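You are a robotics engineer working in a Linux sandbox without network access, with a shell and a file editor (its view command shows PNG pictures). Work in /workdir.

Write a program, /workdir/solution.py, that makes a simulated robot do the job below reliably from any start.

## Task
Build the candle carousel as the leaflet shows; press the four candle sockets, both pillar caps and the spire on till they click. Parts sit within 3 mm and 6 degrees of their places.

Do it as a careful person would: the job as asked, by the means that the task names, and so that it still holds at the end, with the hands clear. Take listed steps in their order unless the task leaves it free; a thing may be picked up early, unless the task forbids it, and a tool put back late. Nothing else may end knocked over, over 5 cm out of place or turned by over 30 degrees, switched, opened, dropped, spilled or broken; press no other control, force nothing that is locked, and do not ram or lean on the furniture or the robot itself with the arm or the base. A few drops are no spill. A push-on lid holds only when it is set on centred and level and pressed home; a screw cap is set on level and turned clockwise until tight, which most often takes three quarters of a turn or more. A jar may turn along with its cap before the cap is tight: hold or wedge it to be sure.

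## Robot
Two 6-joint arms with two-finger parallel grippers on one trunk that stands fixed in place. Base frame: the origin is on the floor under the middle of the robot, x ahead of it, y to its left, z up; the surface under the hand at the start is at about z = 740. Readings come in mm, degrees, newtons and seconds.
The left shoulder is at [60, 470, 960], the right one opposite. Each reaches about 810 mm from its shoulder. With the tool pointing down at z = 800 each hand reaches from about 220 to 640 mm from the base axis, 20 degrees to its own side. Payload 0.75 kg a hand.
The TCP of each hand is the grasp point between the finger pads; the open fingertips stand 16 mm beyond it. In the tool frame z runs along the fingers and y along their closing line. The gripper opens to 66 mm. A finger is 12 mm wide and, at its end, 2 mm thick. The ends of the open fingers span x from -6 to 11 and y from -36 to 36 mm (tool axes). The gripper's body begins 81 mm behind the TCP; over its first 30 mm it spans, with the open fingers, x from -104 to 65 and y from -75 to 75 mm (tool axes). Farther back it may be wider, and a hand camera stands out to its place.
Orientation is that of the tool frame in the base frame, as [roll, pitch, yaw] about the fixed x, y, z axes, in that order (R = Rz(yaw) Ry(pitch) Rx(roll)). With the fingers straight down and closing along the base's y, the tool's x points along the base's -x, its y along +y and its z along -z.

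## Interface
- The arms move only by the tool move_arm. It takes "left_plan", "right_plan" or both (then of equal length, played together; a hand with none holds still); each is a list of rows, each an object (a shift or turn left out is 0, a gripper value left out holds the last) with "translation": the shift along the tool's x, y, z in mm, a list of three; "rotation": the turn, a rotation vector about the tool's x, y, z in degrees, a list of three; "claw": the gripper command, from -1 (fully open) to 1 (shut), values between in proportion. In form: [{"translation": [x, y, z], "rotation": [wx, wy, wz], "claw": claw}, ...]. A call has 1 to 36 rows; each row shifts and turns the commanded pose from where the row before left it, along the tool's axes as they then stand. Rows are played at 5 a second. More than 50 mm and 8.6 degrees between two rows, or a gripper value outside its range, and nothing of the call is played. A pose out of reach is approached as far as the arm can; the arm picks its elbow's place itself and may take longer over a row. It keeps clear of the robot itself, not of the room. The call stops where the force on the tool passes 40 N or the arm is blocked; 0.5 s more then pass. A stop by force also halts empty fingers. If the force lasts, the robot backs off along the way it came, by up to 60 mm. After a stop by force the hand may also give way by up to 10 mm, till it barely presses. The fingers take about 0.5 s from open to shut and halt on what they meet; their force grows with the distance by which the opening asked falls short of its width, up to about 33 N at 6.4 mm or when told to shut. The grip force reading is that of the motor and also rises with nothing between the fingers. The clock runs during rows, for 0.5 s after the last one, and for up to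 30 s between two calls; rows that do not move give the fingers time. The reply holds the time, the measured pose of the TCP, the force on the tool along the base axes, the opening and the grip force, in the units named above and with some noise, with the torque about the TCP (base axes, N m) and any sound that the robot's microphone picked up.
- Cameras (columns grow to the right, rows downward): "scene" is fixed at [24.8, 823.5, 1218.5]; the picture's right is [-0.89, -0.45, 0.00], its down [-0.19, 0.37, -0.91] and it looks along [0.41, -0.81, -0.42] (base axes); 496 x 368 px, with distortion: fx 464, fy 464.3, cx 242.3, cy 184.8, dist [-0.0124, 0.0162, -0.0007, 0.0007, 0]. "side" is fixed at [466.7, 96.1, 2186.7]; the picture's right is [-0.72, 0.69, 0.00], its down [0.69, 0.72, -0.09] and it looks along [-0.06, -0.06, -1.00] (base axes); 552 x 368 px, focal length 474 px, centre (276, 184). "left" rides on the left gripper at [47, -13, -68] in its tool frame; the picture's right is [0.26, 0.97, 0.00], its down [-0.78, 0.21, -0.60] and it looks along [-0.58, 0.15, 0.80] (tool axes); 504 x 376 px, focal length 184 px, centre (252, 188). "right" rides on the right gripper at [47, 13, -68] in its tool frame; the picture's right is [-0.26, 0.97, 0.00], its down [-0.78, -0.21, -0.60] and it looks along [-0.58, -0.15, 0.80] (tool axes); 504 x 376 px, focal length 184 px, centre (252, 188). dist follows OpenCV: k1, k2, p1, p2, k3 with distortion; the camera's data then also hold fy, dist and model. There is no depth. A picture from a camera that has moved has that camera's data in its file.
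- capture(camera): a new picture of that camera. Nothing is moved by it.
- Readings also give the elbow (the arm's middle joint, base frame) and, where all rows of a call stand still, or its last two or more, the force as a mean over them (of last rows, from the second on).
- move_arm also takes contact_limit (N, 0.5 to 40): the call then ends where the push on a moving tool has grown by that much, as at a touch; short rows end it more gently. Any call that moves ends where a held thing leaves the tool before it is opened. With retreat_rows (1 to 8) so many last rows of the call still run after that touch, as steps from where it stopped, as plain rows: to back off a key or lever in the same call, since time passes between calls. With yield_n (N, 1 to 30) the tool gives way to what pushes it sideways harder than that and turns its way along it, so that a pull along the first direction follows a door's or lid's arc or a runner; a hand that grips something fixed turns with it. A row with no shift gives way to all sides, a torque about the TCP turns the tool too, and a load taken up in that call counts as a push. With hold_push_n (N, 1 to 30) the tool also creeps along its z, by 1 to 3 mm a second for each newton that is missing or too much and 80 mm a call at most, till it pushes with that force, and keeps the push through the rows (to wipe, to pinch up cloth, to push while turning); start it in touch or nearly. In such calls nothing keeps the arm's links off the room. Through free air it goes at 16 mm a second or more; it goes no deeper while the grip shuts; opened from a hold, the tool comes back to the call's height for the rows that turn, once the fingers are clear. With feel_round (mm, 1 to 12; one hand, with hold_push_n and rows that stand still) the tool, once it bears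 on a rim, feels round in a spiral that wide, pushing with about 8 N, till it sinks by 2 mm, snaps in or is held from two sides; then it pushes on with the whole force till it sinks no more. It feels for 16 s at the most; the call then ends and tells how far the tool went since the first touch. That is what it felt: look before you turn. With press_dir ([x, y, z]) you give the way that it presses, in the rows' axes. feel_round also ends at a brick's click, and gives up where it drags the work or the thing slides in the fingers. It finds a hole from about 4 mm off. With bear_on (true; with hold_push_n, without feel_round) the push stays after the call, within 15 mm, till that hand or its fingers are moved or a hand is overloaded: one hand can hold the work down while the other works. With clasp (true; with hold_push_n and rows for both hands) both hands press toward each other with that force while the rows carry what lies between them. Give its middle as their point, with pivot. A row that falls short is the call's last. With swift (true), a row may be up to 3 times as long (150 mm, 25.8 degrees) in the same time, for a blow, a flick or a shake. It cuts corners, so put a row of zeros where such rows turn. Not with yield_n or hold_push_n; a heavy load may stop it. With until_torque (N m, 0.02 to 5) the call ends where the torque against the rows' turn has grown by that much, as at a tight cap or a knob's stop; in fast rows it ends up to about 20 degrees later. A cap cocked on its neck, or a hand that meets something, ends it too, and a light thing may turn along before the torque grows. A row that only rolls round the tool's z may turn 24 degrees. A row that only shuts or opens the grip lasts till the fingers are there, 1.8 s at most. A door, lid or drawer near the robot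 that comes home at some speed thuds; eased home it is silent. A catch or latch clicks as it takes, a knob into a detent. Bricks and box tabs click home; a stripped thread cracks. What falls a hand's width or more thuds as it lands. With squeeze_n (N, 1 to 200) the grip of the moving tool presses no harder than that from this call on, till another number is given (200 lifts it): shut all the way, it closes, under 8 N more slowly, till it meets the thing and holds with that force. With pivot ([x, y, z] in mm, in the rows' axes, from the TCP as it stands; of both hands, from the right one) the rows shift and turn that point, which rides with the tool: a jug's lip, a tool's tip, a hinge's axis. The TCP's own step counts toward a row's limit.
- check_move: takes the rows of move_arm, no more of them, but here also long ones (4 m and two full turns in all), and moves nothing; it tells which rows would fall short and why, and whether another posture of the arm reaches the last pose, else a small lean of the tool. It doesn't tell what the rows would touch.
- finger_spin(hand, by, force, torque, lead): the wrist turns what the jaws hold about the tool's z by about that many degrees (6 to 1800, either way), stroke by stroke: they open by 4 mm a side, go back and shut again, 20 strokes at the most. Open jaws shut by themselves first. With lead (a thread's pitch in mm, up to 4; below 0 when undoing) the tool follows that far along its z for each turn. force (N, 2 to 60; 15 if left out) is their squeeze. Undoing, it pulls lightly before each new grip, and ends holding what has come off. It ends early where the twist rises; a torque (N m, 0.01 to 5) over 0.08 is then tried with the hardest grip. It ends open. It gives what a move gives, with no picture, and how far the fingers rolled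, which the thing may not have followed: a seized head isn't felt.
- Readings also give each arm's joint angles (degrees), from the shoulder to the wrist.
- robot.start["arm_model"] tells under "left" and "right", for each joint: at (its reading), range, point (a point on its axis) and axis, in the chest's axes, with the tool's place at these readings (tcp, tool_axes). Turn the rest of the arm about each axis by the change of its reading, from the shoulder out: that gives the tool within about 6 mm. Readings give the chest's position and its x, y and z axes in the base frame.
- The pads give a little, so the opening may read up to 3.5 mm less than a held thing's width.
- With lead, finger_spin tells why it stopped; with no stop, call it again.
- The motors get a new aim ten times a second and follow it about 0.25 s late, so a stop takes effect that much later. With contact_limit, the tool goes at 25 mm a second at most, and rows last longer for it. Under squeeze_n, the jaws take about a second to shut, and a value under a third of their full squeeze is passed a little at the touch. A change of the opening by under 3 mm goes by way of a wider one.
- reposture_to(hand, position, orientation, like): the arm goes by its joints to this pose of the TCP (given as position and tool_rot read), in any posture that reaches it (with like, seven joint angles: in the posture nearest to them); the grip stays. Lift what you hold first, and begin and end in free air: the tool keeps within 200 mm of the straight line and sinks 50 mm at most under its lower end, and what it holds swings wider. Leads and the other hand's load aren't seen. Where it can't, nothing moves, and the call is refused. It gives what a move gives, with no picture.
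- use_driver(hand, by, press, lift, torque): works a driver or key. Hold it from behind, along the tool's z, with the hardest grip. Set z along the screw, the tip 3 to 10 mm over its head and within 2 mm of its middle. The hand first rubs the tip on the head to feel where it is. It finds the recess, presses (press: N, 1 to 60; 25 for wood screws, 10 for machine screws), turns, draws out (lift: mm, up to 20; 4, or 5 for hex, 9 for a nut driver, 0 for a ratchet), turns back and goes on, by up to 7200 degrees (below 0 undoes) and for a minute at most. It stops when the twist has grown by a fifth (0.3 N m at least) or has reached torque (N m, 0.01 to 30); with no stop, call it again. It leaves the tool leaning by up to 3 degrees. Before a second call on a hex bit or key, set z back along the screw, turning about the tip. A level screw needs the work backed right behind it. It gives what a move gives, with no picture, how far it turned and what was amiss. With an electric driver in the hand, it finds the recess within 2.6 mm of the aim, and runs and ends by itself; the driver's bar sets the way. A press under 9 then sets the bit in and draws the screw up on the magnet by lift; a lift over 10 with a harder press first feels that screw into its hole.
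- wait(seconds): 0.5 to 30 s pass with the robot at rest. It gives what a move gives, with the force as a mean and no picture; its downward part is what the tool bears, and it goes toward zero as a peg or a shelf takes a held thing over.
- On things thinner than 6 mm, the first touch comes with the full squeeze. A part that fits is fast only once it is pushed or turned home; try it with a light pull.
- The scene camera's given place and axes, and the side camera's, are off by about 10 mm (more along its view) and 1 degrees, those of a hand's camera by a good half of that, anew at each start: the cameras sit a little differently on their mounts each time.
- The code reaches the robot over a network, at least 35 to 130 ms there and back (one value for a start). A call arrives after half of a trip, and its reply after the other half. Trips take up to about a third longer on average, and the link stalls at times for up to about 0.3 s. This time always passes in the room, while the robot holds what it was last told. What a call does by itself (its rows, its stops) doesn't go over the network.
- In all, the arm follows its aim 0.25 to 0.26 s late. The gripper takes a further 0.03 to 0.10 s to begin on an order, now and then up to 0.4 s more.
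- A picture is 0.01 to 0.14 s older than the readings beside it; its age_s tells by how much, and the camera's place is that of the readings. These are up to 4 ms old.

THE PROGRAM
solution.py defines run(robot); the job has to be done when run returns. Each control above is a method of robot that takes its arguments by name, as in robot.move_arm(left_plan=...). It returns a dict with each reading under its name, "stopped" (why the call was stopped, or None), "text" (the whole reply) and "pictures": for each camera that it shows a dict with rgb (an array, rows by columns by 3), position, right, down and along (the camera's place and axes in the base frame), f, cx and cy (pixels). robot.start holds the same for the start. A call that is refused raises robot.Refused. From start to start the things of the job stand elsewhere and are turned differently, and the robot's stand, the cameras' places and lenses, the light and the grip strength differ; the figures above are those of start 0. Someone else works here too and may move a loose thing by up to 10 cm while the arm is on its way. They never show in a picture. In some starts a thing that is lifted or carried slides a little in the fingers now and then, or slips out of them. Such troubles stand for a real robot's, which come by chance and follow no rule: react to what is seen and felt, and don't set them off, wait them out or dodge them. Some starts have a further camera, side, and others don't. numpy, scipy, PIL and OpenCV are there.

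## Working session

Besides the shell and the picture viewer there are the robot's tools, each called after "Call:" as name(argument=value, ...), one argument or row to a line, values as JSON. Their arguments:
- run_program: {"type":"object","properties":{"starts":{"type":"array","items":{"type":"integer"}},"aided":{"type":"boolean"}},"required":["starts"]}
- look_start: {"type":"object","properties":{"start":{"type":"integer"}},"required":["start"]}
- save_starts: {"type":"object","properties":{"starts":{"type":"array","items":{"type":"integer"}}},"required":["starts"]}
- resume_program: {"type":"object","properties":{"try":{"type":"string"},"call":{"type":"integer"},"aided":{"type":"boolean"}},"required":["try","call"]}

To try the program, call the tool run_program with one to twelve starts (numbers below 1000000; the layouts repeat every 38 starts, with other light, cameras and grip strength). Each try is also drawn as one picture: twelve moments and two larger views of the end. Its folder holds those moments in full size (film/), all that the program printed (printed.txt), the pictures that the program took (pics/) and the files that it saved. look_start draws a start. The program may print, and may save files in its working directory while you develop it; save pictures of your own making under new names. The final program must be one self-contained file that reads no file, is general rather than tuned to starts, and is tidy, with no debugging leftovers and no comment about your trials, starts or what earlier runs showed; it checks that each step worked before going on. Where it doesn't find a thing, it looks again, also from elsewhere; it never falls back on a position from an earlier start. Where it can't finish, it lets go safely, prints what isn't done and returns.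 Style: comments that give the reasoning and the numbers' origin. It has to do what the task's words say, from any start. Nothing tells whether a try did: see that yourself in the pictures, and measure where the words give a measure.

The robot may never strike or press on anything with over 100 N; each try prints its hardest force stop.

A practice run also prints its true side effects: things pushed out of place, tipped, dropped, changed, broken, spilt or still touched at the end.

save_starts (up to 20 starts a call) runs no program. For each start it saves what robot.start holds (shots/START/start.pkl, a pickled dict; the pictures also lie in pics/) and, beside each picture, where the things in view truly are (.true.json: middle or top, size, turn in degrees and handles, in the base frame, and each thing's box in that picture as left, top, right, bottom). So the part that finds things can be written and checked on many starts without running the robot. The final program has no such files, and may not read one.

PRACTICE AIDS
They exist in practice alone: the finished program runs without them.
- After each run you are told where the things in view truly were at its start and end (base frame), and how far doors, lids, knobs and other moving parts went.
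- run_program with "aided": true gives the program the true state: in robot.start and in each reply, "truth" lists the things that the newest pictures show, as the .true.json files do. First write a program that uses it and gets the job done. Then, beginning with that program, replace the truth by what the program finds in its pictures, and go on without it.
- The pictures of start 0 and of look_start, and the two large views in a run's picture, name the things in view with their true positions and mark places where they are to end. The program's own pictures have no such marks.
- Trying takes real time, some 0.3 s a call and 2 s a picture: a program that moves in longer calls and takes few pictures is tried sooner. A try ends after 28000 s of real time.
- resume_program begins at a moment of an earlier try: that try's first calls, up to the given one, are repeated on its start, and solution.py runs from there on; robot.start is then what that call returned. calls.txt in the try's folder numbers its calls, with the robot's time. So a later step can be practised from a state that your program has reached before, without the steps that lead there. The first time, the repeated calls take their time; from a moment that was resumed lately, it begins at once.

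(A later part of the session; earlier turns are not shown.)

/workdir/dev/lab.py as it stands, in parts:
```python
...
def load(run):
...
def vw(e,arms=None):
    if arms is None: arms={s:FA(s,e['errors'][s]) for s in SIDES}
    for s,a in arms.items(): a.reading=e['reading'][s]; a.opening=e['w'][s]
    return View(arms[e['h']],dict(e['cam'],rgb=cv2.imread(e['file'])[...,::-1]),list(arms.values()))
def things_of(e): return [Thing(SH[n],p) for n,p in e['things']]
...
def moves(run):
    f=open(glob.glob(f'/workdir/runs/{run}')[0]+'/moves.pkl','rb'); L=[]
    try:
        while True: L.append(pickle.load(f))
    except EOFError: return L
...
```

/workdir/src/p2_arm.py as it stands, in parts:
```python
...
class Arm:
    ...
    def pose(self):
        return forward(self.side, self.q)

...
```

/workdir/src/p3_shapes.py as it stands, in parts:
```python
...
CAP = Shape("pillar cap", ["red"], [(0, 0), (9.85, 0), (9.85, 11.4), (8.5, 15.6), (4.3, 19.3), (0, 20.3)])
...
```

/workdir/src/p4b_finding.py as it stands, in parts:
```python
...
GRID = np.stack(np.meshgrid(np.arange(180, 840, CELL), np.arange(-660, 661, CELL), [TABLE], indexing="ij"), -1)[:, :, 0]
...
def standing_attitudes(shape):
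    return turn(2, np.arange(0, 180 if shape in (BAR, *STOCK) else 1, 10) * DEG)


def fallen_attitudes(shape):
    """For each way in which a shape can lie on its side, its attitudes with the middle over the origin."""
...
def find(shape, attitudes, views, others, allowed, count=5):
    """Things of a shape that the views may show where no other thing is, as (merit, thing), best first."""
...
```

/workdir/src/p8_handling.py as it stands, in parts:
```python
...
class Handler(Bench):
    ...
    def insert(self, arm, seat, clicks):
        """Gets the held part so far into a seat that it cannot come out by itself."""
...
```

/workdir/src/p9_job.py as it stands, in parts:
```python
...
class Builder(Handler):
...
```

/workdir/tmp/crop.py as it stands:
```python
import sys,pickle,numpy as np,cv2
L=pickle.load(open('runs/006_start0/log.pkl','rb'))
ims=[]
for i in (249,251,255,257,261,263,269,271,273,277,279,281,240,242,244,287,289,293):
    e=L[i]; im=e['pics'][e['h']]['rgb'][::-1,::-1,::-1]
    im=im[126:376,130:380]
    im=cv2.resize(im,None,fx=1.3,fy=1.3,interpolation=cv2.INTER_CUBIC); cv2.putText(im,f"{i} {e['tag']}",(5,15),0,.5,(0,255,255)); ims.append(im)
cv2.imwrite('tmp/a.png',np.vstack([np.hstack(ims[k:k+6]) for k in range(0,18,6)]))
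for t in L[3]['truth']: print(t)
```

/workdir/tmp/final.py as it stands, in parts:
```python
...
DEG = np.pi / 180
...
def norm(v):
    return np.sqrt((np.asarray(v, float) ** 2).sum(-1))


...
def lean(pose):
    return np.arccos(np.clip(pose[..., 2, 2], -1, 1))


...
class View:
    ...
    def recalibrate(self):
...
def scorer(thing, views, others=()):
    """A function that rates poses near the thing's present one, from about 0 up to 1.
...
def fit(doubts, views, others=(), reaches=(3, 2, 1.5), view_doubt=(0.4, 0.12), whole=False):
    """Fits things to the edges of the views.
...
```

```bash
cd /workdir && n=$(grep -n "MOVE spire" runs/029_start250/trace.txt | head -1 | cut -d: -f1); sed -n "$n,\$p" runs/029_start250/trace.txt | grep -vE "candidate|^TEXT|measure (candle|pillar|tree|base)" | cut -c1-170 | head -120
```

```text
MOVE spire right cost 3.43 tilt 50 [465.6 -407.2 745.4] [434.6 2.5 947.6] final
  viewpoint right 168.50 0.00
  travel right [451.9 -520.0 812.6] gap 45.00 miss [-0.5 1.0 -0.2 0.5 0.3 -0.2]
  #164 right
   measure spire 0.52 [-0.0 -2.8 -1.1] 0.89
  travel right [462.3 -431.2 774.5] gap 22.47 miss [-1.5 1.4 -0.1 0.5 0.3 -0.2]
  #165 right
   measure spire 0.58 [0.8 1.9 -2.4] 0.86
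   measure spire 0.64 [-0.1 -0.1 0.1] 0.89
    inch right want [-2.4 1.5 -5.4] step [-8.5 2.6 -8.2] miss [-3.5 1.9 -2.9]
    inch right want [-3.5 1.9 -2.9] step [-2.2 2.4 -2.0] miss [-3.2 1.9 -3.0]
    inch right want [-3.2 1.9 -3.0] step [-3.8 1.5 -4.9] miss [-3.2 2.1 -3.1]
    inch right want [-3.2 2.1 -3.1] step [-3.9 2.8 -4.9] miss [-3.2 2.5 -3.0]
    inch right want [-3.2 2.5 -3.0] step [-3.3 2.8 -3.6] miss [-3.2 2.7 -3.0]
STOPPED 1042 stopped in row 4 (right hand): the force on the tool passed its limit at 44 N (the readings are from after the stop); the commanded pose is now the measured 
TROUBLE the right arm did not get there: stopped in row 4 (right hand): the force on the tool passed its limit at 44 N (the readings are from after the stop); the command
  travel left [380.0 470.0 1000.0] gap 21.23 miss [-0.5 0.3 -0.5 -0.0 0.3 0.1]
  travel right [380.0 -470.0 1000.0] gap 24.53 miss [-1.3 -0.4 -1.2 0.1 0.4 -0.1]
STATE 1050 t 1892.40 real 1754.20 cpu 97.03
MOVE spire right cost 5.30 tilt 55 [466.4 -408.2 742.0] [434.6 2.5 947.6] final
  viewpoint right 174.37 0.00
  travel right [459.4 -508.9 835.5] gap 45.00 miss [-2.0 0.2 -0.3 0.2 0.4 -0.1]
  #166 right
   measure spire 0.57 [0.1 0.7 -0.9] 0.81
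  travel right [463.7 -428.5 771.7] gap 23.58 miss [-2.6 0.6 -0.2 0.2 0.3 -0.2]
  #167 right
   measure spire 0.61 [-2.2 -0.2 -0.9] 0.74
   measure spire 0.59 [1.8 -0.6 1.5] 0.84
    inch right want [0.4 0.2 -3.1] step [5.0 0.4 -0.1] miss [-2.8 0.8 -2.4]
    inch right want [-2.8 0.8 -2.4] step [-6.4 1.4 -4.6] miss [-3.3 1.4 -2.3]
    inch right want [-3.3 1.4 -2.3] step [-2.0 2.4 -1.7] miss [-3.0 1.4 -2.4]
    inch right want [-3.0 1.4 -2.4] step [-3.0 0.9 -3.2] miss [-3.0 1.5 -2.5]
    inch right want [-3.0 1.5 -2.5] step [-2.8 0.9 -3.3] miss [-3.0 1.6 -2.6]
    inch right want [-3.0 1.6 -2.6] step [-3.1 2.3 -3.5] miss [-3.0 1.8 -2.6]
    inch right want [-3.0 1.8 -2.6] step [-3.3 2.6 -3.8] miss [-2.7 2.0 -2.5]
    inch right want [-2.7 2.0 -2.5] step [-3.1 2.6 -3.4] miss [-2.7 2.3 -2.5]
TROUBLE the fingers do not get round the spire
  travel right [380.0 -470.0 1000.0] gap 23.42 miss [-0.2 0.0 -0.6 0.0 0.2 -0.0]
STATE 1071 t 1928.60 real 1782.38 cpu 97.71
MOVE spire right cost 5.17 tilt 55 [466.1 -408.3 741.6] [434.6 2.5 947.6] final
  viewpoint right 169.19 0.00
  travel right [475.0 -518.5 823.0] gap 45.00 miss [-1.9 0.9 0.1 0.1 0.2 0.1]
  #168 right
   measure spire 0.59 [-0.2 1.0 -0.4] 0.80
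  travel right [463.2 -428.0 772.3] gap 22.95 miss [-2.4 0.0 -0.3 0.3 0.4 -0.1]
  #169 right
   measure spire 0.62 [-1.8 -0.8 -1.5] 0.76
   measure spire 0.53 [2.2 -0.5 2.2] 0.89
    inch right want [-3.2 0.8 -5.5] step [-9.4 2.5 -8.4] miss [-4.0 1.3 -3.2]
    inch right want [-4.0 1.3 -3.2] step [-2.6 2.6 -2.3] miss [-3.9 1.4 -3.3]
    inch right want [-3.9 1.4 -3.3] step [-4.0 0.9 -4.7] miss [-3.6 1.6 -3.3]
    inch right want [-3.6 1.6 -3.3] step [-4.1 2.4 -4.9] miss [-3.7 2.0 -3.2]
    inch right want [-3.7 2.0 -3.2] step [-3.6 2.6 -3.7] miss [-3.4 2.2 -3.3]
STOPPED 1086 stopped in row 4 (right hand): the force on the tool passed its limit at 45 N (the readings are from after the stop); the commanded pose is now the measured 
TROUBLE the right arm did not get there: stopped in row 4 (right hand): the force on the tool passed its limit at 45 N (the readings are from after the stop); the command
  travel right [380.0 -470.0 1000.0] gap 23.37 miss [-1.1 -0.3 -2.4 0.1 0.1 -0.1]
STATE 1092 t 1965.40 real 1814.50 cpu 98.40
MOVE spire right cost 5.68 tilt 55 [466.3 -408.5 742.0] [434.6 2.5 947.6] final
  viewpoint right 160.39 0.00
  travel right [464.0 -475.9 829.7] gap 45.00 miss [-0.0 0.9 0.7 0.2 0.1 0.2]
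  #170 right
   measure spire 0.54 [0.2 0.3 -0.5] 0.76
  travel right [463.7 -429.2 772.1] gap 23.56 miss [-2.5 1.2 -1.0 0.2 0.2 -0.2]
  #171 right
   measure spire 0.62 [-0.2 0.2 -1.2] 0.77
   measure spire 0.62 [-0.4 -0.1 0.9] 0.74
    inch right want [0.1 0.7 -3.7] step [4.8 -0.5 -0.7] miss [-0.7 0.8 -3.6]
    inch right want [-0.7 0.8 -3.6] step [0.1 1.4 -2.9] miss [-1.0 1.0 -3.4]
    inch right want [-1.0 1.0 -3.4] step [-5.7 1.4 -4.4] miss [-0.9 1.2 -3.1]
    inch right want [-0.9 1.2 -3.1] step [1.9 1.5 -0.9] miss [-0.9 1.1 -3.1]
    inch right want [-0.9 1.1 -3.1] step [1.0 0.2 -1.3] miss [-1.0 1.1 -3.1]
    inch right want [-1.0 1.1 -3.1] step [-4.9 1.2 -3.6] miss [-1.2 1.2 -2.9]
    inch right want [-1.2 1.2 -2.9] step [2.3 1.3 -0.7] miss [-1.2 1.2 -2.9]
STOPPED 1109 stopped in row 3 (right hand): the force on the tool passed its limit at 44 N (the readings are from after the stop); the commanded pose is now the measured 
TROUBLE the right arm did not get there: stopped in row 3 (right hand): the force on the tool passed its limit at 44 N (the readings are from after the stop); the command
  travel right [380.0 -470.0 1000.0] gap 24.00 miss [-0.6 -0.5 -1.9 -0.3 0.1 0.1]
STATE 1115 t 2003.50 real 1845.48 cpu 99.12
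MOVE spire right cost 7.56 tilt 62 [465.8 -408.1 741.2] [434.6 2.5 947.6] final
  viewpoint right 146.27 0.00
  travel right [457.2 -501.9 804.9] gap 45.00 miss [-0.1 -0.6 0.1 0.2 0.3 -0.1]
  #172 right
   measure spire 0.62 [0.5 -0.2 1.4] 0.90
  travel right [463.6 -428.7 774.0] gap 23.76 miss [1.7 0.6 1.0 0.2 -0.3 -0.1]
  #173 right
   measure spire 0.60 [-2.5 0.1 -2.4] 0.75
   measure spire 0.50 [2.2 -0.4 2.5] 0.87
    inch right want [-2.6 0.9 -5.2] step [-8.9 2.9 -8.4] miss [-2.7 0.8 -2.1]
    inch right want [-2.7 0.8 -2.1] step [-1.7 1.9 -1.6] miss [-2.4 0.7 -2.1]
    inch right want [-2.4 0.7 -2.1] step [-2.4 0.4 -2.8] miss [-2.4 0.7 -1.8]
    inch right want [-2.4 0.7 -1.8] step [-2.2 0.4 -2.5] miss [-2.2 0.8 -1.8]
    inch right want [-2.2 0.8 -1.8] step [-2.1 0.4 -2.4] miss [-2.1 0.7 -1.5]
    inch right want [-2.1 0.7 -1.5] step [-2.1 -0.1 -2.3] miss [-2.2 0.8 -1.3]
    inch right want [-2.2 0.8 -1.3] step [-1.5 0.5 -1.1] miss [-2.1 0.8 -1.2]
    inch right want [-2.1 0.8 -1.2] step [-0.9 0.3 -0.2] miss [-2.1 0.8 -1.1]
STOPPED 1133 stopped in row 2 (right hand): the force on the tool passed its limit at 40 N (the readings are from after the stop); the commanded pose is now the measured 
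  travel right [380.0 -470.0 1000.0] gap 23.01 miss [-0.9 0.4 -1.5 0.1 0.2 -0.3]
END 1139 t 2054.20 real 1897.81 cpu 112.00
```

```bash
cd /workdir && cat src/p4_vision.py
```

```text
# ---------------------------------------------------------------------------
# Vision. Only the hand cameras are used. A thing is found by scoring guesses of
# its pose, and measured by fitting its edges to those of the pictures.
# ---------------------------------------------------------------------------
GAMMA = 2.4  # the lens blurs light, not pixel values, so edges are measured in light


def camera_mount(side, errors):
    """A hand camera's pose in the tool's frame: as specified, then off by errors[6:]."""
    s = SIDES[side]
    axes = [[0.25608 * s, -0.77573, -0.57678], [0.96666, 0.20552 * s, 0.15276 * s], [0, -0.59667, 0.80249]]
    return nudged(shift([47.6, -12.65 * s, -67.85]) @ spin(Rotation.from_matrix(axes).as_rotvec()), errors[6:])


def camera_pose(side, reading, errors):
    return forward(side, reading + errors[:6]) @ camera_mount(side, errors)


def packed(image):
    """An image of values from -1 to 1 in half the memory, as sample() takes it."""
    return (image * 32767).astype(np.int16)


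def sample(image, pixels):
    """An integer image's values, as shares of their range, at any pixels; zero outside of it."""
    flat = pixels.reshape(-1, 2).astype(np.float32)
    padded = np.resize(flat, (len(flat) // 1024 + 1, 1024, 2))
    values = cv2.remap(image, padded, None, cv2.INTER_LINEAR) / np.float32(np.iinfo(image.dtype).max)
    return values.reshape((-1,) + image.shape[2:])[:len(flat)].reshape(pixels.shape[:-1] + image.shape[2:])


def hidden(eye, points, solids, grow=0.0):
    """Which points lie in or behind one of the solids, each grown by so many mm."""
    if len(solids) == 0:
        return np.zeros(len(points), bool)
    start = (solids[..., :3] @ eye + solids[..., 3] - grow).T.astype(np.float32)
    rate = (np.swapaxes(solids[..., :3], 0, 1) @ (points - eye).T).astype(np.float32) + 1e-9
    crossing = -start[..., None] / rate
    enter = np.where(rate < 0, crossing, 0).max(0, initial=0)
    leave = np.where(rate > 0, crossing, 1).min(0, initial=1)
    return (enter < leave).any(0)


def in_the_way(things, eye, middle, size):
    """The solids of those things that may hide something of a ball from an eye."""
    solids = [np.zeros((0, PLANES, 4))]
    for thing in things:
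        along = np.clip((thing.middle - eye) @ (middle - eye) / norm(middle - eye) ** 2, 0, 1)
        if norm(eye + along * (middle - eye) - thing.middle) < thing.shape.size + size:
            solids.append(thing.solids)
    return np.concatenate(solids)


def ramp(value, zero, one):
    return np.clip((value - zero) / (one - zero), 0, 1)


class View:
    """One picture of a hand camera, with where both arms stood for it."""

    def __init__(self, arm, picture, arms):
        self.arm, self.reading = arm, arm.reading.copy()
        self.hands = [(other, other.reading.copy(), round(other.opening)) for other in arms]
        self.rgb = np.ascontiguousarray(picture["rgb"], np.uint8)
        self.focal = picture["f"]
        self.centre = np.array([picture["cx"], picture["cy"]]) - 0.5
        self.light = packed(cv2.GaussianBlur(((self.rgb + np.float32(10)) / 265) ** GAMMA, (0, 0), 0.6))
        self.recalibrate()

    def recalibrate(self):
        self.pose = camera_pose(self.arm.side, self.reading, self.arm.errors)
        solids = []
        for arm, reading, opening in self.hands:
            pieces = hand_shape(arm.side, opening)[0] @ inverse(forward(arm.side, reading + arm.errors[:6]))
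            solids.append(pieces[:2] if arm is self.arm else pieces)
        self.fingers = np.concatenate(solids)
        vars(self).pop("coverage", None)

    def project(self, points):
        local = (points - origin(self.pose)) @ self.pose[:3, :3]
        return local[..., :2] / np.maximum(local[..., 2:], 1e-3) * self.focal + self.centre

    def shows(self, points, margin=1.5):
        """Which points are in the picture and not behind a hand."""
        inside = (abs(self.project(points) - self.centre) < self.centre - 5).all(-1)
        inside[inside] = ~hidden(origin(self.pose), points[inside], self.fingers, margin)
        return inside

    def coverage(self):
        """Which cells of the table's grid this view shows."""
        coarse = GRID[::2, ::2] + 15 * UP
        shown = self.shows(coarse.reshape(-1, 3), 3).reshape(coarse.shape[:2])
        return shown.repeat(2, 0).repeat(2, 1)[:GRID.shape[0], :GRID.shape[1]]

    def grain(self):
        """Per pixel the doubled angle of the colour gradient, as a vector of length 0 to 1."""
        logs = cv2.GaussianBlur(np.log(self.rgb + np.float32(25)), (0, 0), 1.0)
        dx, dy = (cv2.Sobel(logs, -1, *order, scale=1 / 8) for order in ((1, 0), (0, 1)))
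        xx, yy, xy = (dx * dx).mean(2), (dy * dy).mean(2), (dx * dy).mean(2)
        strongest = cv2.dilate(xx + yy, np.ones((3, 3)))
        return packed(np.dstack([xx - yy, 2 * xy]) / (0.5 * (xx + yy + strongest) + 0.015 ** 2)[..., None])

    def colours(self):
        """Per material, how well each pixel's colour fits, with the table top as the white."""
        table = box_corners(np.arange(300, 900, 15), np.arange(-600, 601, 15), [TABLE])
        smooth = cv2.GaussianBlur(self.rgb, (0, 0), 0.7)
        seen = np.log(np.r_[255 * sample(smooth, self.project(table[self.shows(table)])), np.full((20, 3), 180)] + 4)
        whiteness = seen.mean(1) - 3 * np.ptp(seen, axis=1)
        white = np.median(seen[whiteness >= np.percentile(whiteness, 60)], axis=0)
        red, green, blue = (np.log(plane + np.float32(4)) - float(w) for plane, w in zip(cv2.split(smooth), white))
        redness, yellowness, lightness = red - green, green - blue, (red + green) / 2
        warm = ramp(redness, 0.04, 0.12) * ramp(redness, 0.75, 0.55)
        neutral = ramp(np.hypot(redness, yellowness), 0.25, 0.12)
        # The bush is as white as the table; only the shade in its bore and on its wall tells.
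        shade = cv2.dilate(cv2.morphologyEx(lightness, cv2.MORPH_BLACKHAT, np.ones((21, 21))) * neutral,
                           np.ones((5, 5)))
        fits = {
            "red": ramp(redness - yellowness.clip(0), 0.35, 0.65),
            "green": ramp(redness, -0.12, -0.3) * ramp(yellowness, 0, 0.1),
            "brass": ramp(yellowness - 0.5 * redness, 0.3, 0.55) * ramp(redness, -0.05, 0.05),
            "wood": warm * ramp(yellowness, 0.12, 0.25) * ramp(yellowness, 0.9, 0.65) * ramp(lightness, -1.1, -0.65),
            "dark": warm * ramp(yellowness, 0.7, 0.5) * ramp(lightness, -0.35, -0.6),
            "white": neutral * ramp(shade, 0.05, 0.3),
            "table": neutral * ramp(lightness, -0.5, -0.25),
        }
        return {name: (255 * share).astype(np.uint8) for name, share in fits.items()}

    def colour_of(self, names):
        return np.maximum.reduce([self.colours[name] for name in names])

    def outline(self, thing, others=(), pixels=2.5):
        """The edge samples of a thing that this view shows, about so many pixels apart.

        Returns short strokes along the edges in the thing's frame, their weights and
        whether a twist moves them.
        """
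        eye, shape = origin(self.pose), thing.shape
        spacing = pixels * max(norm(thing.middle - eye) / self.focal, shape.size / 80)
        rows = shape.edges(carry(inverse(thing.pose), eye), spacing)
        rows = rows[self.shows(carry(thing.pose, rows[:, :3]))]
        points = carry(thing.pose, rows[:, :3])
        blockers = in_the_way([other for other in others if other is not thing], eye, thing.middle, shape.size)
        # Solids have no bores; the last 3 mm of a ray are spared for edges just inside one.
        rows = rows[~(hidden(eye, points + 3 * unit(eye - points), thing.solids, -0.15)
                      | hidden(eye, points, blockers, 0.3))]
        strokes = np.array([rows[:, :3], rows[:, :3] + 0.1 * rows[:, 3:6]])
        places, normals = self.trace(thing.pose, strokes)
        inward = self.project(carry(thing.pose, rows[:, :3] + 0.1 * rows[:, 6:9])) - places
        strokes[1] -= 0.2 * rows[:, 3:6] * ((normals * inward).sum(1) > 0)[:, None]
        return strokes, rows[:, 9], rows[:, 10] > 0

    def trace(self, pose, strokes):
        """Where strokes fall in the picture, and their normals, which point off the material."""
        places, ahead = (self.project(carry(pose, points)) for points in strokes)
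        return places, unit((ahead - places)[..., ::-1] * [1, -1])

    def nearest_edges(self, places, normals, reach):
        """Along each normal, the offset (pixels) and the clarity (0 to 1) of the likeliest edge."""
        offsets = np.arange(-reach - 1, reach + 1.01, 0.5)
        line = places[:, None] + offsets[:, None] * normals[:, None]
        aside = 0.8 * normals[:, None, ::-1] * [1, -1]
        values = sum(sample(self.light, np.clip(line + k * aside, 0, 2 * self.centre)) for k in (-1, 0, 1))
        slope = norm(values[:, 2:] - values[:, :-2])
        before, here, after = slope[:, :-2], slope[:, 1:-1], slope[:, 2:]
        contrast = here / norm(values[:, 2:-2]) / GAMMA
        clarity = contrast ** 2 / (contrast ** 2 + 0.045 ** 2) * ((here > before) & (here >= after))
        merit = clarity * np.sqrt(here / (here.max(1, keepdims=True) + 1e-6)) * np.exp(-(offsets[2:-2] / reach) ** 2)
        best = np.arange(len(places)), merit.argmax(1)
        between = (after - before)[best] / np.maximum(2 * (2 * here - before - after)[best], 1e-6)
        return offsets[2:-2][best[1]] + 0.5 * np.clip(between, -1, 1), clarity[best]


def scorer(thing, views, others=()):
    """A function that rates poses near the thing's present one, from about 0 up to 1.

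    An edge sample counts where the picture has an edge of its direction with the thing's
    colour on the inner side. The added count keeps a few lucky samples from rating high.
    """
    prepared = [(view, view.colour_of(thing.shape.colours), *view.outline(thing, others, 3.5)) for view in views]
    total = 8 + sum(weights.sum() for _, _, _, weights, _ in prepared)

    def rate(poses, twists):
        score = np.zeros(len(poses))
        for view, colour, strokes, weights, twisting in prepared:
            for chosen, frames in ((twisting, poses @ turn(2, twists)), (~twisting, poses)):
                if chosen.any():
                    places, normals = view.trace(frames, strokes[:, chosen])
                    grain, x, y = sample(view.grain, places), normals[..., 0], normals[..., 1]
                    agreement = grain[..., 0] * (x * x - y * y) + grain[..., 1] * 2 * x * y
                    score += agreement * (0.3 + 0.7 * sample(colour, places - 1.8 * normals)) @ weights[chosen]
        return score / total
    return rate


def search(thing, views, others, spread, twist=0.0, pivot=0 * UP, count=500):
    """Moves a thing to its best rated pose and returns the rating.

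    It may go by spread (three shifts, three turns about pivot) and twist about its own axis.
    """
    rate, start = scorer(thing, views, others), thing.pose @ shift(pivot)
    spread = np.r_[spread, twist]
    random = np.random.default_rng(0)
    guesses = np.r_[np.zeros((1, 7)), random.uniform(-1, 1, (count, 7))]
    for scatter in (0.2, 0.1, 0.05, 0.025, 0):
        steps = guesses * spread
        poses = nudged(start, steps[:, :6]) @ shift(-pivot)
        scores = rate(poses, steps[:, 6])
        order = np.argsort(0.01 * norm(guesses[:, :6] * (spread[:6] > 0)) ** 2 - scores)
        guesses = np.repeat(guesses[order[:6]], 25, 0)
        guesses[1:] += random.normal(0, scatter, guesses[1:].shape)
    thing.pose = poses[order[0]] @ turn(2, steps[order[0], 6])
    return scores[order[0]]


def search_twist(thing, views, others):
    """Turns a thing about its own axis to its best rated pose.

    Only two holes tell the base from itself turned by a quarter. Which holes a picture can
    show changes with the twist, so each eighth of the range is searched with its own outline.
    """
    sector = thing.shape.symmetry / 8
    probes = [Thing(thing.shape, thing.pose @ turn(2, k * sector)) for k in range(8)]
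    thing.pose = max(probes, key=lambda probe: search(probe, views, others, np.zeros(6), sector / 2, count=60)).pose


def fit(doubts, views, others=(), reaches=(3, 2, 1.5), view_doubt=(0.4, 0.12), whole=False):
    """Fits things to the edges of the views.

    doubts maps a thing to (expected pose, pivot, six standard deviations about that pivot).
    What stands in a thing goes along with it; with whole, its edges count as the thing's own.
    The first view is the reference. Each other one may be off by view_doubt (mm, degrees),
    and keeps its corrected pose.
    Returns how much of each thing was confirmed (0 to 1), and the fit's information matrix.
    """
    things = list(doubts)
    groups = [[thing] + riders(thing, [other for other in others if other not in doubts]) for thing in things]
    counted = [(i, member) for i, group in enumerate(groups) for member in (group if whole else group[:1])]
    expected = [pose @ shift(pivot) for pose, pivot, _ in doubts.values()] + [view.pose for view in views]
    deviations = np.concatenate([np.maximum(d, 1e-5) for _, _, d in doubts.values()]
                                + [np.full(6, 1e-5)]
                                + [np.repeat([view_doubt[0], view_doubt[1] * DEG], 3)] * (len(views) - 1))
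    for reach in reaches:
        matches = []
        for (i, thing), (k, view) in itertools.product(counted, enumerate(views, len(things))):
            strokes, weights, _ = view.outline(thing, others, 4 if whole else 2.5)
            if len(weights):
                places, normals = view.trace(thing.pose, strokes)
                offsets, clarity = view.nearest_edges(places, normals, reach)
                edges = places + offsets[:, None] * normals
                matches.append((i, k, thing, view, strokes[0], normals, edges, weights, clarity))
        for _ in range(4):
            frames = [thing.pose @ shift(doubts[thing][1]) for thing in things] + [view.pose for view in views]
            matrix = np.diag(deviations ** -2.0)
            pull = matrix @ np.concatenate([step_between(a, b) for a, b in zip(frames, expected)])
            confirmed, shown = np.zeros(len(things)), np.full(len(things), 4.0)
            for i, k, thing, view, local, normals, edges, weights, clarity in matches:
                points = carry(thing.pose, local)
                places = view.project(points)
                misses = ((edges - places) * normals).sum(1)
                slopes = ((view.project(points + 0.01 * np.eye(3)[:, None]) - places) * normals).sum(2).T / 0.01
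                rows = np.zeros((len(points), len(frames), 6))
                for index, sign in ((i, 1), (k, -1)):
                    rows[:, index] = sign * np.c_[slopes, np.cross(points - origin(frames[index]), slopes)]
                rows = rows.reshape(len(points), -1)
                trust = weights * clarity / (1 + (misses / (0.45 * reach)) ** 2) ** 2 / 0.6 ** 2
                matrix += rows.T @ (rows * trust[:, None])
                pull += rows.T @ (trust * misses)
                confirmed[i] += weights @ ((abs(misses) < 0.9) * ramp(clarity, 0.1, 0.4))
                shown[i] += weights.sum()
            steps = np.linalg.solve(matrix, pull).reshape(-1, 6)
            for group, frame, step in zip(groups, frames, steps):
                change = nudged(frame, step) @ inverse(frame)
                for member in group:
                    member.pose = change @ member.pose
            for view, step in zip(views, steps[len(things):]):
                view.pose = nudged(view.pose, step)
    return confirmed / shown, matrix
```

```bash
cd /workdir && n=$(grep -n "MOVE pillar cap" runs/029_start254/trace.txt | head -1 | cut -d: -f1); sed -n "$n,\$p" runs/029_start254/trace.txt | grep -vE "candidate|^TEXT|measure (candle|tree|base|fan|spire|pillar rack)|inch|viewpoint|STATE" | cut -c1-150 | head -90; cat dev/show.py dev/crop.py dev/ed.py
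```

```text
MOVE pillar cap left cost 1.59 tilt 12 [526.5 323.2 738.7] [369.4 4.1 893.4] final
  travel right [380.0 -470.0 1000.0] gap 13.32 miss [0.7 0.3 -1.2 0.1 0.3 -0.0]
  travel left [504.1 328.7 814.9] gap 25.77 miss [-0.0 -0.0 0.4 -0.1 -0.0 0.0]
  #152 left
   measure pillar cap 0.57 [-1.0 0.7 -0.8] 0.93
  travel left [526.2 323.6 781.7] gap 22.69 miss [-0.5 0.4 0.2 0.0 0.3 0.0]
  #153 left
   measure pillar cap 0.62 [-0.2 0.3 0.6] 0.95
   measure pillar cap 0.62 [0.0 0.0 -0.0] 0.97
  shut 18.90 moved [0.9 -1.0 1.0]
  travel left [370.4 2.3 925.3] gap 16.99 miss [0.0 0.6 1.0 0.2 0.0 0.3]
  travel right [411.1 -124.4 928.9] gap 32.83 miss [-1.3 0.3 0.5 0.3 0.3 -0.1]
  #154 left
  #155 right
   carrier [-0.4 -0.7 0.6 -0.2 0.3 0.1] 0.82
   gauge 1.10 [90.8 91.1] off [1.0 -2.5 14.4] lean 1.59 [-0.7 -0.2 -0.3 -0.5 -1.5 1.5]
  HEARD snap 1000
  lowered 7.73 of 8 [1.7 -2.1 -7.7] True 8.40
  press 0 [0.2 -0.9 -7.9] True 12.48
PLACED pillar cap [0.1 -0.7 0.2] 1.89 True 
MOVE pillar cap right cost 1.84 tilt 12 [442.6 -334.6 741.2] [365.3 -139.6 893.9] final
  travel right [437.1 -359.3 812.2] gap 33.33 miss [-2.0 1.1 0.5 0.1 0.1 -0.1]
  #156 right
   measure pillar cap 0.39 [-2.1 -1.6 -0.2] 0.46
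TROUBLE the pillar cap is not where it was
  travel right [380.0 -470.0 1000.0] gap 45.00 miss [-0.5 0.4 -1.7 -0.1 0.5 0.0]
  travel left [380.0 470.0 1000.0] gap 23.77 miss [-0.2 0.8 -1.2 -0.2 0.2 0.4]
  travel right [464.1 -386.1 996.7] gap 45.00 miss [0.8 -0.3 1.0 0.3 -0.2 -0.2]
  #157 right
  travel right [371.1 -236.4 1026.6] gap 45.00 miss [-0.5 -1.3 -2.3 -0.4 0.2 0.0]
  #158 right
   measure pillar cap 0.59 [-0.5 -0.8 1.5] 0.87
MOVE pillar cap right cost 1.82 tilt 12 [442.1 -335.4 742.8] [366.4 -139.6 892.6] final
  travel right [419.8 -359.6 827.9] gap 45.00 miss [-0.4 0.4 0.7 0.1 0.1 -0.1]
  #159 right
   measure pillar cap 0.39 [-1.9 -1.1 -0.3] 0.47
TROUBLE the pillar cap is not where it was
  travel right [380.0 -470.0 1000.0] gap 45.00 miss [-0.1 -0.1 -2.0 -0.2 0.4 0.1]
  travel right [453.4 -348.2 984.5] gap 45.00 miss [-0.7 -0.0 -0.6 -0.2 0.2 -0.1]
  #160 right
  travel right [426.0 -447.0 1147.7] gap 45.00 miss [0.2 0.8 -1.4 0.1 -0.1 -0.1]
  #161 right
   measure pillar cap 0.57 [-0.4 0.0 0.0] 0.79
MOVE pillar cap right cost 1.83 tilt 12 [441.6 -335.4 742.8] [366.4 -139.6 892.6] final
  travel right [432.4 -373.8 822.8] gap 45.00 miss [0.4 -1.1 -0.3 -0.1 0.1 -0.2]
  #162 right
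   measure pillar cap 0.39 [-2.2 -1.9 0.2] 0.54
  travel right [439.9 -336.7 786.8] gap 22.69 miss [-0.6 0.2 0.2 0.1 0.3 0.0]
  #163 right
   measure pillar cap 0.37 [-0.6 -0.7 1.8] 0.47
TROUBLE the pillar cap is not where it was
  travel right [380.0 -470.0 1000.0] gap 14.92 miss [-0.8 0.3 -1.0 -0.0 0.1 -0.1]
  travel right [473.6 -339.7 1011.8] gap 45.00 miss [-2.0 -0.3 0.2 0.1 0.0 -0.1]
  #164 right
  travel right [394.5 -500.9 1064.7] gap 45.00 miss [1.6 0.9 -0.1 0.3 -0.1 -0.2]
  #165 right
   measure pillar cap 0.56 [1.9 1.9 -0.1] 0.76
MOVE pillar cap right cost 1.83 tilt 12 [441.3 -335.4 742.8] [366.4 -139.6 892.6] final
  travel right [437.4 -347.9 822.3] gap 45.00 miss [-0.8 0.4 0.9 0.0 -0.0 -0.0]
  #166 right
   measure pillar cap 0.40 [-1.9 -1.9 0.9] 0.52
  travel right [439.9 -336.8 787.6] gap 22.69 miss [-0.4 -0.8 -0.5 -0.0 0.1 -0.1]
  #167 right
   measure pillar cap 0.38 [-0.4 -0.7 1.1] 0.55
   measure pillar cap 0.41 [-0.3 -0.2 0.5] 0.56
  shut 3.50 moved [0.1 -2.0 -0.9]
TROUBLE the fingers missed the pillar cap
  travel right [380.0 -470.0 1000.0] gap 19.79 miss [0.2 -0.1 -1.3 0.0 0.3 -0.3]
MOVE pillar cap right cost 1.84 tilt 12 [438.7 -338.3 745.4] [366.4 -139.6 892.6] final
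  travel right [479.0 -373.7 831.2] gap 45.00 miss [-0.2 -0.2 0.5 0.3 0.2 -0.2]
  #168 right
   measure pillar cap 0.44 [14.2 3.8 -1.7] 0.70
  travel right [453.5 -334.0 787.6] gap 22.70 miss [-0.3 -0.7 -0.3 -0.1 0.2 0.1]
  #169 right
   measure pillar cap 0.39 [-1.0 1.5 -1.8] 0.61
   measure pillar cap 0.53 [0.7 0.2 -1.1] 0.65
  shut 18.90 moved [-1.6 0.3 -0.5]
  travel right [366.3 -139.7 923.0] gap 16.99 miss [0.4 -1.1 0.9 -0.0 -0.1 0.1]
  travel left [357.8 -27.8 969.8] gap 22.06 miss [-0.7 0.6 1.1 -0.2 0.2 -0.2]
  #170 right
  #171 left
   carrier [0.3 -0.3 0.4 0.2 -0.0 -1.3] 0.81
   trials [87.6 73.8 78.2 88.4 79.5 77.6 78.9 89.8]
   gauge 0.90 [74.1 93.8] off [-0.9 -4.1 16.4] lean 31.12 [-1.2 0.0 -0.8 5.8 30.1 -1.5]
TROUBLE the pillar cap has shifted in the fingers
  travel left [380.0 470.0 1000.0] gap 23.59 miss [0.7 0.1 -0.4 -0.1 0.1 0.2]
  travel right [364.9 -145.3 921.3] gap 17.00 miss [-0.6 1.4 1.3 0.2 0.1 -0.0]
  travel left [300.2 -74.9 963.6] gap 28.68 miss [-0.4 1.4 1.0 -0.1 0.0 0.1]
  #172 right
  #173 left
"""show.py RUN NAME HALF pics... : crops around the held (or the named, nearest to the gripper) thing with the model drawn"""
import sys; sys.path.insert(0,'/workdir/dev')
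from lab import *
L=load(sys.argv[1]); name=sys.argv[2]; half=float(sys.argv[3]); ims=[]; N=[int(n) for n in sys.argv[4:]]
for n in N:
    e=L[n]; v=vw(e); T=things_of(e); tips=[origin(forward(s,e['reading'][s]+e['errors'][s][:6])) for s in SIDES]
    t=min([t for t in T if name in t.shape.name],key=lambda t:min(norm(t.middle-p) for p in tips))
    c=carry(t.pose,float(os.environ.get('Z',0))*UP)
    ims.append(draw(v,[] if os.environ.get('BARE') else [t]+[o for o in T if o is not t and norm((o.middle-c)[:2])<90],T,size=int(os.environ.get('S',320)),around=c,half=half*v.focal/norm(c-origin(v.pose)),text='%d %s'%(n,e['h'])))
sheet(ims,min(len(N),int(os.environ.get('C',4))))
"""crop.py RUN x y z half_mm cols pics... : crops of a final run's pictures round a point (by the told camera)"""
import sys, json, glob, numpy as np, cv2, os
run=sys.argv[1]; p=np.array(list(map(float,sys.argv[2:5]))); half=float(sys.argv[5]); cols=int(sys.argv[6]); S=int(os.environ.get('S',300)); ims=[]
for n in sys.argv[7:]:
    f=glob.glob(f'/workdir/runs/{run}/pics/{int(n):03d}_*.png')[0]; c=json.load(open(f[:-3]+'json')); im=cv2.imread(f)
    d=p-c['position']; z=d@c['along']; u=np.array([c['cx']+c['f']*(d@c['right'])/z,c['cy']+c['f']*(d@c['down'])/z]); h=half*c['f']/z; s=S/2/h
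    im=cv2.warpAffine((255*(im/255)**.8).astype(np.uint8),np.array([[-s,0,S/2+s*u[0]],[0,-s,S/2+s*u[1]]]),(S,S),flags=cv2.INTER_CUBIC)
    cv2.putText(im,os.path.basename(f)[:-4],(4,14),0,.45,(0,0,255)); ims.append(im)
while len(ims)%cols: ims.append(ims[0]*0)
cv2.imwrite('/workdir/tmp/a.png',np.vstack([np.hstack(ims[k:k+cols]) for k in range(0,len(ims),cols)]))
def sub(f,a,b):
    f=[g for g in __import__('glob').glob('/workdir/src/*.py')+__import__('glob').glob('/workdir/dev/*.py') if f in g.split('/')[-1]][0]
    s=open(f).read(); assert s.count(a)==1,(f,a,s.count(a)); open(f,'w').write(s.replace(a,b))
def between(f,a,b,new):
    f=[g for g in __import__('glob').glob('/workdir/src/*.py') if f in g.split('/')[-1]][0]
    s=open(f).read(); assert s.count(a)==1,(f,a,s.count(a)); i=s.index(a); j=s.index(b,i+len(a)) if b else len(s); open(f,'w').write(s[:i]+new+s[j:])
```

```bash
cd /workdir && cat > tmp/c1.py <<'E'
import sys; sys.path.insert(0,'/workdir/dev')
import lab
from lab import *
lab.TRACE=lambda *a:0
def test(run,ns,where,shape=CAP):
    L=load(run); V=[vw(L[n]) for n in ns]; T=[t for t in things_of(L[ns[0]]) if norm((t.middle-np.r_[where,0])[:2])>30]
    b=Builder.__new__(Builder); b.things=T; out=[]
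    for att in [standing_attitudes(shape),*fallen_attitudes(shape)]:
        for v in V: v.recalibrate()
        f=find(shape,att,V,T,norm((GRID-np.r_[where,0])[...,:2])<30,1)
        if f:
            t=f[0][1]; sc=scorer(t,V,T)(t.pose[None],np.zeros(1))[0]
            (c,),_=fit({t:(t.pose,shape.middle,[2,2,1.5,1*DEG,1*DEG,5*DEG])},V,T,(4,3,2,1.5))
            out.append('%3.0f: m%.2f s%.2f c%.2f'%(lean(att[0])/DEG,f[0][0]-sc,sc,c))
    print(run,ns,' | '.join(out),flush=True)
if __name__=='__main__':
  for ns in ([156,159],[162,168],[156,157,158],[157,158],[166,168,163]): test('029_start254',ns,[445,-335])
  for ns in ([152,153],[152]): test('029_start254',ns,[526,323])
  test('029_start259',[37,38],[532,-476])
E
python tmp/c1.py; BARE=1 Z=10 python dev/show.py 029_start254 cap 40 156 157 159 162 163 166 168 169
```

```text
029_start254 [156, 159]   0: m0.68 s0.43 c0.50 | 139: m0.55 s0.51 c0.57 | 167: m0.66 s0.46 c0.58 |  90: m0.62 s0.53 c0.79 | 108: m0.58 s0.44 c0.84
029_start254 [162, 168] 108: m0.53 s0.28 c0.45
029_start254 [156, 157, 158]   0: m0.62 s0.53 c0.70 | 139: m0.51 s0.44 c0.68 | 167: m0.60 s0.46 c0.62 |  90: m0.55 s0.45 c0.85 | 108: m0.52 s0.46 c0.77
029_start254 [157, 158]   0: m0.56 s0.60 c0.87 | 139: m0.46 s0.48 c0.73 | 167: m0.54 s0.52 c0.74 |  90: m0.50 s0.48 c0.85 | 108: m0.47 s0.44 c0.77
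029_start254 [166, 168, 163]   0: m0.62 s0.29 c0.41 | 139: m0.56 s0.32 c0.39 | 167: m0.62 s0.31 c0.44 |  90: m0.58 s0.29 c0.47 | 108: m0.59 s0.37 c0.70
029_start254 [152, 153]   0: m0.74 s0.61 c0.97 | 139: m0.66 s0.50 c0.73 | 167: m0.74 s0.40 c0.74 |  90: m0.65 s0.37 c0.63 | 108: m0.66 s0.37 c0.72
029_start254 [152]   0: m0.68 s0.58 c0.93 | 139: m0.60 s0.51 c0.73 | 167: m0.68 s0.39 c0.75 |  90: m0.61 s0.36 c0.63 | 108: m0.60 s0.38 c0.69
029_start259 [37, 38]   0: m0.72 s0.66 c0.97 | 139: m0.68 s0.27 c0.39 | 167: m0.75 s0.28 c0.44 |  90: m0.67 s0.51 c0.75 | 108: m0.72 s0.51 c0.70
```

View /workdir/tmp/a.png

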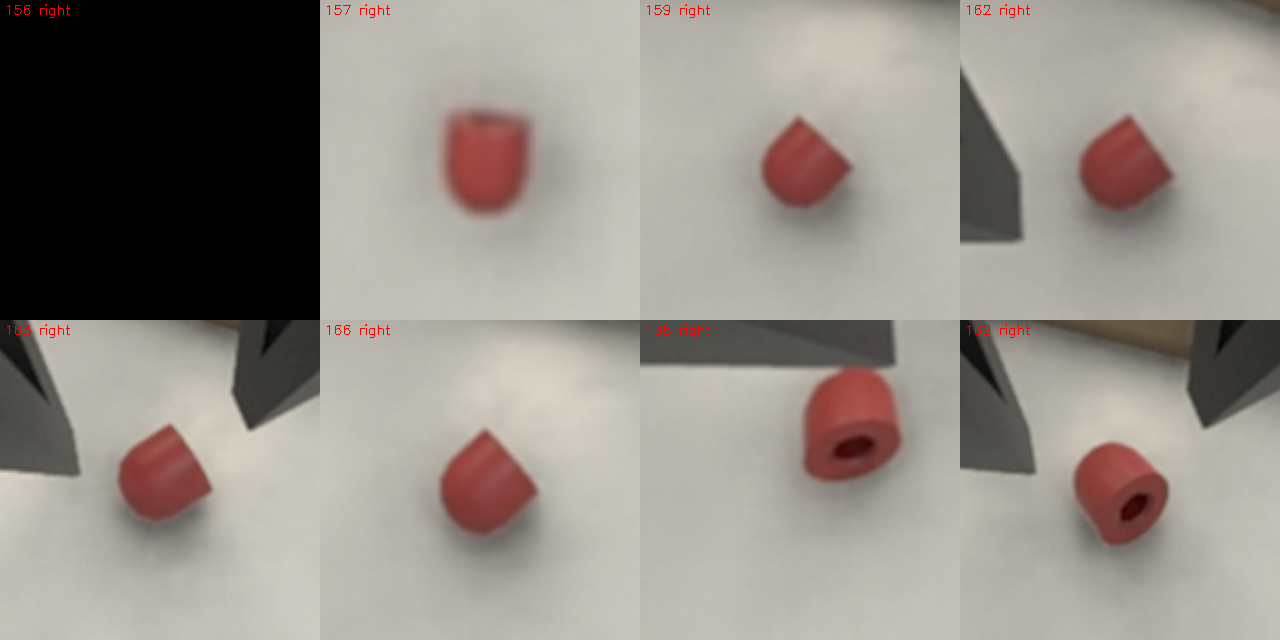

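```bash
cd /workdir && cat dev/tail.py | head -70; cat > tmp/c2.py <<'E'
import sys; sys.path.insert(0,'/workdir/dev')
from lab import *
M=moves('029_start250'); print(type(M[0]), M[100] if not isinstance(M[100],dict) else M[100].keys())
E
python tmp/c2.py
```

```text
import io, base64, zlib
_M = open("moves.pkl", "wb"); _CALLS = [0]
_play = Arm.play
def _logged(self, aims, openings=()):
    import sys
    before = self.aim, self.reading, self.bias.copy()
    try: _play(self, aims, openings)
    finally:
        f = sys._getframe(1)
        pickle.dump(dict(side=self.side, by=f.f_code.co_name, by2=f.f_back.f_code.co_name, before=before, aims=np.array(aims), reading=self.reading, way=self.way, call=_CALLS[0],
            errors=self.errors, t=_LAST[0]["clock"], w=self.opening, force=_LAST[0][self.side + "_force"], gf=_LAST[0][self.side + "_grip_force"], free=f.f_locals.get("free"), held=self.held and self.held.shape.name), _M); _M.flush()
Arm.play = _logged
class _Counting:
    def __init__(self, robot): self._r = robot
    def __getattr__(self, name):
        a = getattr(self._r, name)
        if name in ("move_arm", "capture", "reposture_to", "wait", "check_move"):
            def call(**k):
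                _CALLS[0] += 1
                try: r = a(**k)
                except self._r.Refused as e:
                    TRACE("REFUSED", _CALLS[0], name, str(e)[:300]); raise
                if name in ("move_arm", "reposture_to", "wait"):
                    _LAST[0] = {x: y for x, y in r.items() if x != "pictures"}
                    if r.get("heard"): TRACE("  HEARD", r["heard"], _CALLS[0])
                    if r.get("stopped"): TRACE("STOPPED", _CALLS[0], r["stopped"])
                    odd = [l for l in r.get("text", "").splitlines() if l.strip() and not re.match(r"(clock|left_|right_|chest|heard)", l)]
                    key = re.sub(r"[-\d.]+", "#", " | ".join(odd))
                    _SEEN[key] += 1
                    if _SEEN[key] < 4: TRACE("TEXT", _CALLS[0], name, " | ".join(odd)[:400])
                return r
            return call
        return a
_SEEN = collections.Counter()
class _P(pickle.Pickler):
    def persistent_id(self, o):
        if isinstance(o, Shape): return [k for k, v in globals().items() if v is o][0]
        if isinstance(o, _Counting): return "_ROBOT"
        if isinstance(o, type) and o.__name__ in ("Builder", "Arm", "Thing", "Seat"): return o.__name__
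        if isinstance(o, (Calibration, View)): return "_NONE"
class _U(pickle.Unpickler):
    def persistent_load(self, k): return globals()[k]
_NONE = None
def _checkpointed(method):
    def call(self, *a):
        f = io.BytesIO(); _P(f).dump(self)
        open("state_%d.txt" % _CALLS[0], "wb").write(base64.b64encode(zlib.compress(f.getvalue())))
        TRACE("STATE", _CALLS[0], "t", _LAST[0]["clock"], "real", time.time() - _T0, "cpu", time.process_time())
        return method(self, *a)
    return call
Builder.advance = _checkpointed(Builder.advance); Builder.prepare = _checkpointed(Builder.prepare)
_T0 = time.time(); _run = run; _init = Builder.__init__
def _resumed(self, robot):
    b = _U(io.BytesIO(zlib.decompress(base64.b64decode(_STATE)))).load(); _CALLS[0] = _AT
    _init(self, robot); vars(self).update(vars(b))
    for arm in self.arms: arm.read(robot.start)
def run(robot):
    global _ROBOT
    _ROBOT = robot = _Counting(robot); _LAST[0] = robot.start
    if "_STATE" in globals(): Builder.__init__ = _resumed
    try:
        _run(robot)
        TRACE("END", _CALLS[0], "t", _LAST[0]["clock"], "real", time.time() - _T0, "cpu", time.process_time())
    except Exception:
        TRACE("".join(l for l in traceback.format_exc().splitlines(True) if not l.startswith("    ")))
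        print(traceback.format_exc()[-100:])
<class 'dict'> dict_keys(['side', 'by', 'by2', 'before', 'aims', 'reading', 'way', 'call', 'errors', 't', 'w', 'force', 'gf', 'free', 'held'])
```

```bash
cd /workdir && cat > tmp/c2.py <<'E'
import sys; sys.path.insert(0,'/workdir/dev')
from lab import *
F=collections.defaultdict(list)
for d in sorted(glob.glob('runs/019_*')+glob.glob('runs/020_*')+glob.glob('runs/024_*')+glob.glob('runs/029_start25[68]')):
    for m in moves(d[5:]): F[m['by'],m['by2']].append((norm(m['force']),d[5:],m['call']))
for k,v in F.items():
    f=np.array([x[0] for x in v]); print(k,len(f),np.percentile(f,[50,90,99,99.9,100]), [(x[1][4:],x[2],round(x[0])) for x in sorted(v)[-3:]])
M=moves('029_start250'); print([round(norm(m['force'])) for m in M if 1035<m['call']<1070])
E
python tmp/c2.py
```

```text
('follow', 'travel') 4329 [ 3.51  6.45  9.05 11.72 16.26] [('start247', 350, 14), ('start247', 342, 14), ('start200', 486, 16)]
('set_opening', 'draw_base') 31 [3.3  7.17 8.12 8.14 8.15] [('start225', 162, 8), ('start200', 138, 8), ('start181', 116, 8)]
('inch', 'settle') 3037 [ 3.57  8.24 10.69 12.78 13.82] [('start217', 832, 13), ('start190', 706, 13), ('start184', 804, 14)]
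('inch', 'lower') 6937 [ 4.78  9.91 13.96 16.6  18.17] [('start184', 244, 18), ('start247', 103, 18), ('start190', 143, 18)]
('follow', 'draw_base') 250 [ 9.49 11.87 19.35 23.07 23.13] [('start258', 187, 21), ('start187', 209, 23), ('start187', 210, 23)]
('relax', 'draw_base') 29 [2.74 4.6  5.51 5.78 5.81] [('start190', 109, 5), ('start197', 208, 5), ('start174', 107, 6)]
('follow', 'rise') 1387 [ 3.78  5.54  9.73 12.03 12.19] [('start233', 931, 12), ('start230', 497, 12), ('start193', 126, 12)]
('set_opening', 'look_from') 428 [2.89 6.02 9.11 9.84 9.85] [('start230', 486, 10), ('start179', 559, 10), ('start184', 543, 10)]
('set_opening', 'grab') 1319 [ 3.12  5.76  9.09 11.35 12.1 ] [('start179', 561, 11), ('start225', 142, 12), ('start198', 789, 12)]
('follow', 'grab') 679 [ 2.45  4.82  7.8   9.62 10.41] [('start256', 196, 9), ('start232', 811, 9), ('start225', 140, 10)]
('follow', 'line_up') 215 [ 2.25  6.95 11.95 12.7  12.82] [('start170', 979, 12), ('start232', 908, 12), ('start244', 796, 13)]
('press', 'press_home') 381 [11.65 15.06 18.63 28.22 29.91] [('start174', 173, 23), ('start174', 174, 25), ('start174', 175, 30)]
('relax', 'let_go') 676 [ 2.41  5.38  8.91 10.22 10.41] [('start232', 588, 10), ('start197', 287, 10), ('start189', 533, 10)]
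('set_opening', 'let_go') 676 [2.09 4.68 7.19 8.81 9.54] [('start247', 575, 8), ('start183', 227, 8), ('start164', 505, 10)]
('set_opening', 'watch') 261 [2.95 5.29 6.83 7.43 7.52] [('start184', 881, 7), ('start174', 631, 7), ('start200', 433, 8)]
('stir', 'lower') 123 [ 5.85  9.85 14.02 14.71 14.81] [('start217', 201, 14), ('start183', 257, 14), ('start197', 315, 15)]
('follow', 'turn_table') 20 [7.31 8.53 9.19 9.28 9.29] [('start256', 578, 9), ('start247', 508, 9), ('start179', 473, 9)]
('relax', 'insert') 22 [3.91 7.36 8.04 8.07 8.08] [('start217', 274, 7), ('start233', 567, 8), ('start219', 557, 8)]
('follow', 'insert') 22 [2.23 4.8  9.6  9.86 9.89] [('start193', 732, 5), ('start200', 982, 9), ('start196', 948, 10)]
('set_opening', 'press_flat') 28 [2.17 5.14 6.96 7.46 7.52] [('start230', 227, 5), ('start244', 193, 5), ('start233', 209, 8)]
('press', 'press_flat') 84 [14.13 17.44 19.9  20.23 20.27] [('start232', 286, 20), ('start232', 287, 20), ('start244', 292, 20)]
('relax', 'press_flat') 28 [3.16 5.66 8.26 8.87 8.94] [('start233', 352, 6), ('start233', 306, 6), ('start247', 206, 9)]
('set_opening', 'shut_on') 47 [3.23 5.31 6.85 7.3  7.35] [('start258', 569, 6), ('start256', 541, 6), ('start256', 198, 7)]
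[3, 14, 14, 19, 28, 35, 0, 6, 5, 3, 3, 3, 3, 4, 2, 6, 11, 12, 15, 20, 27, 31, 39, 6]
```

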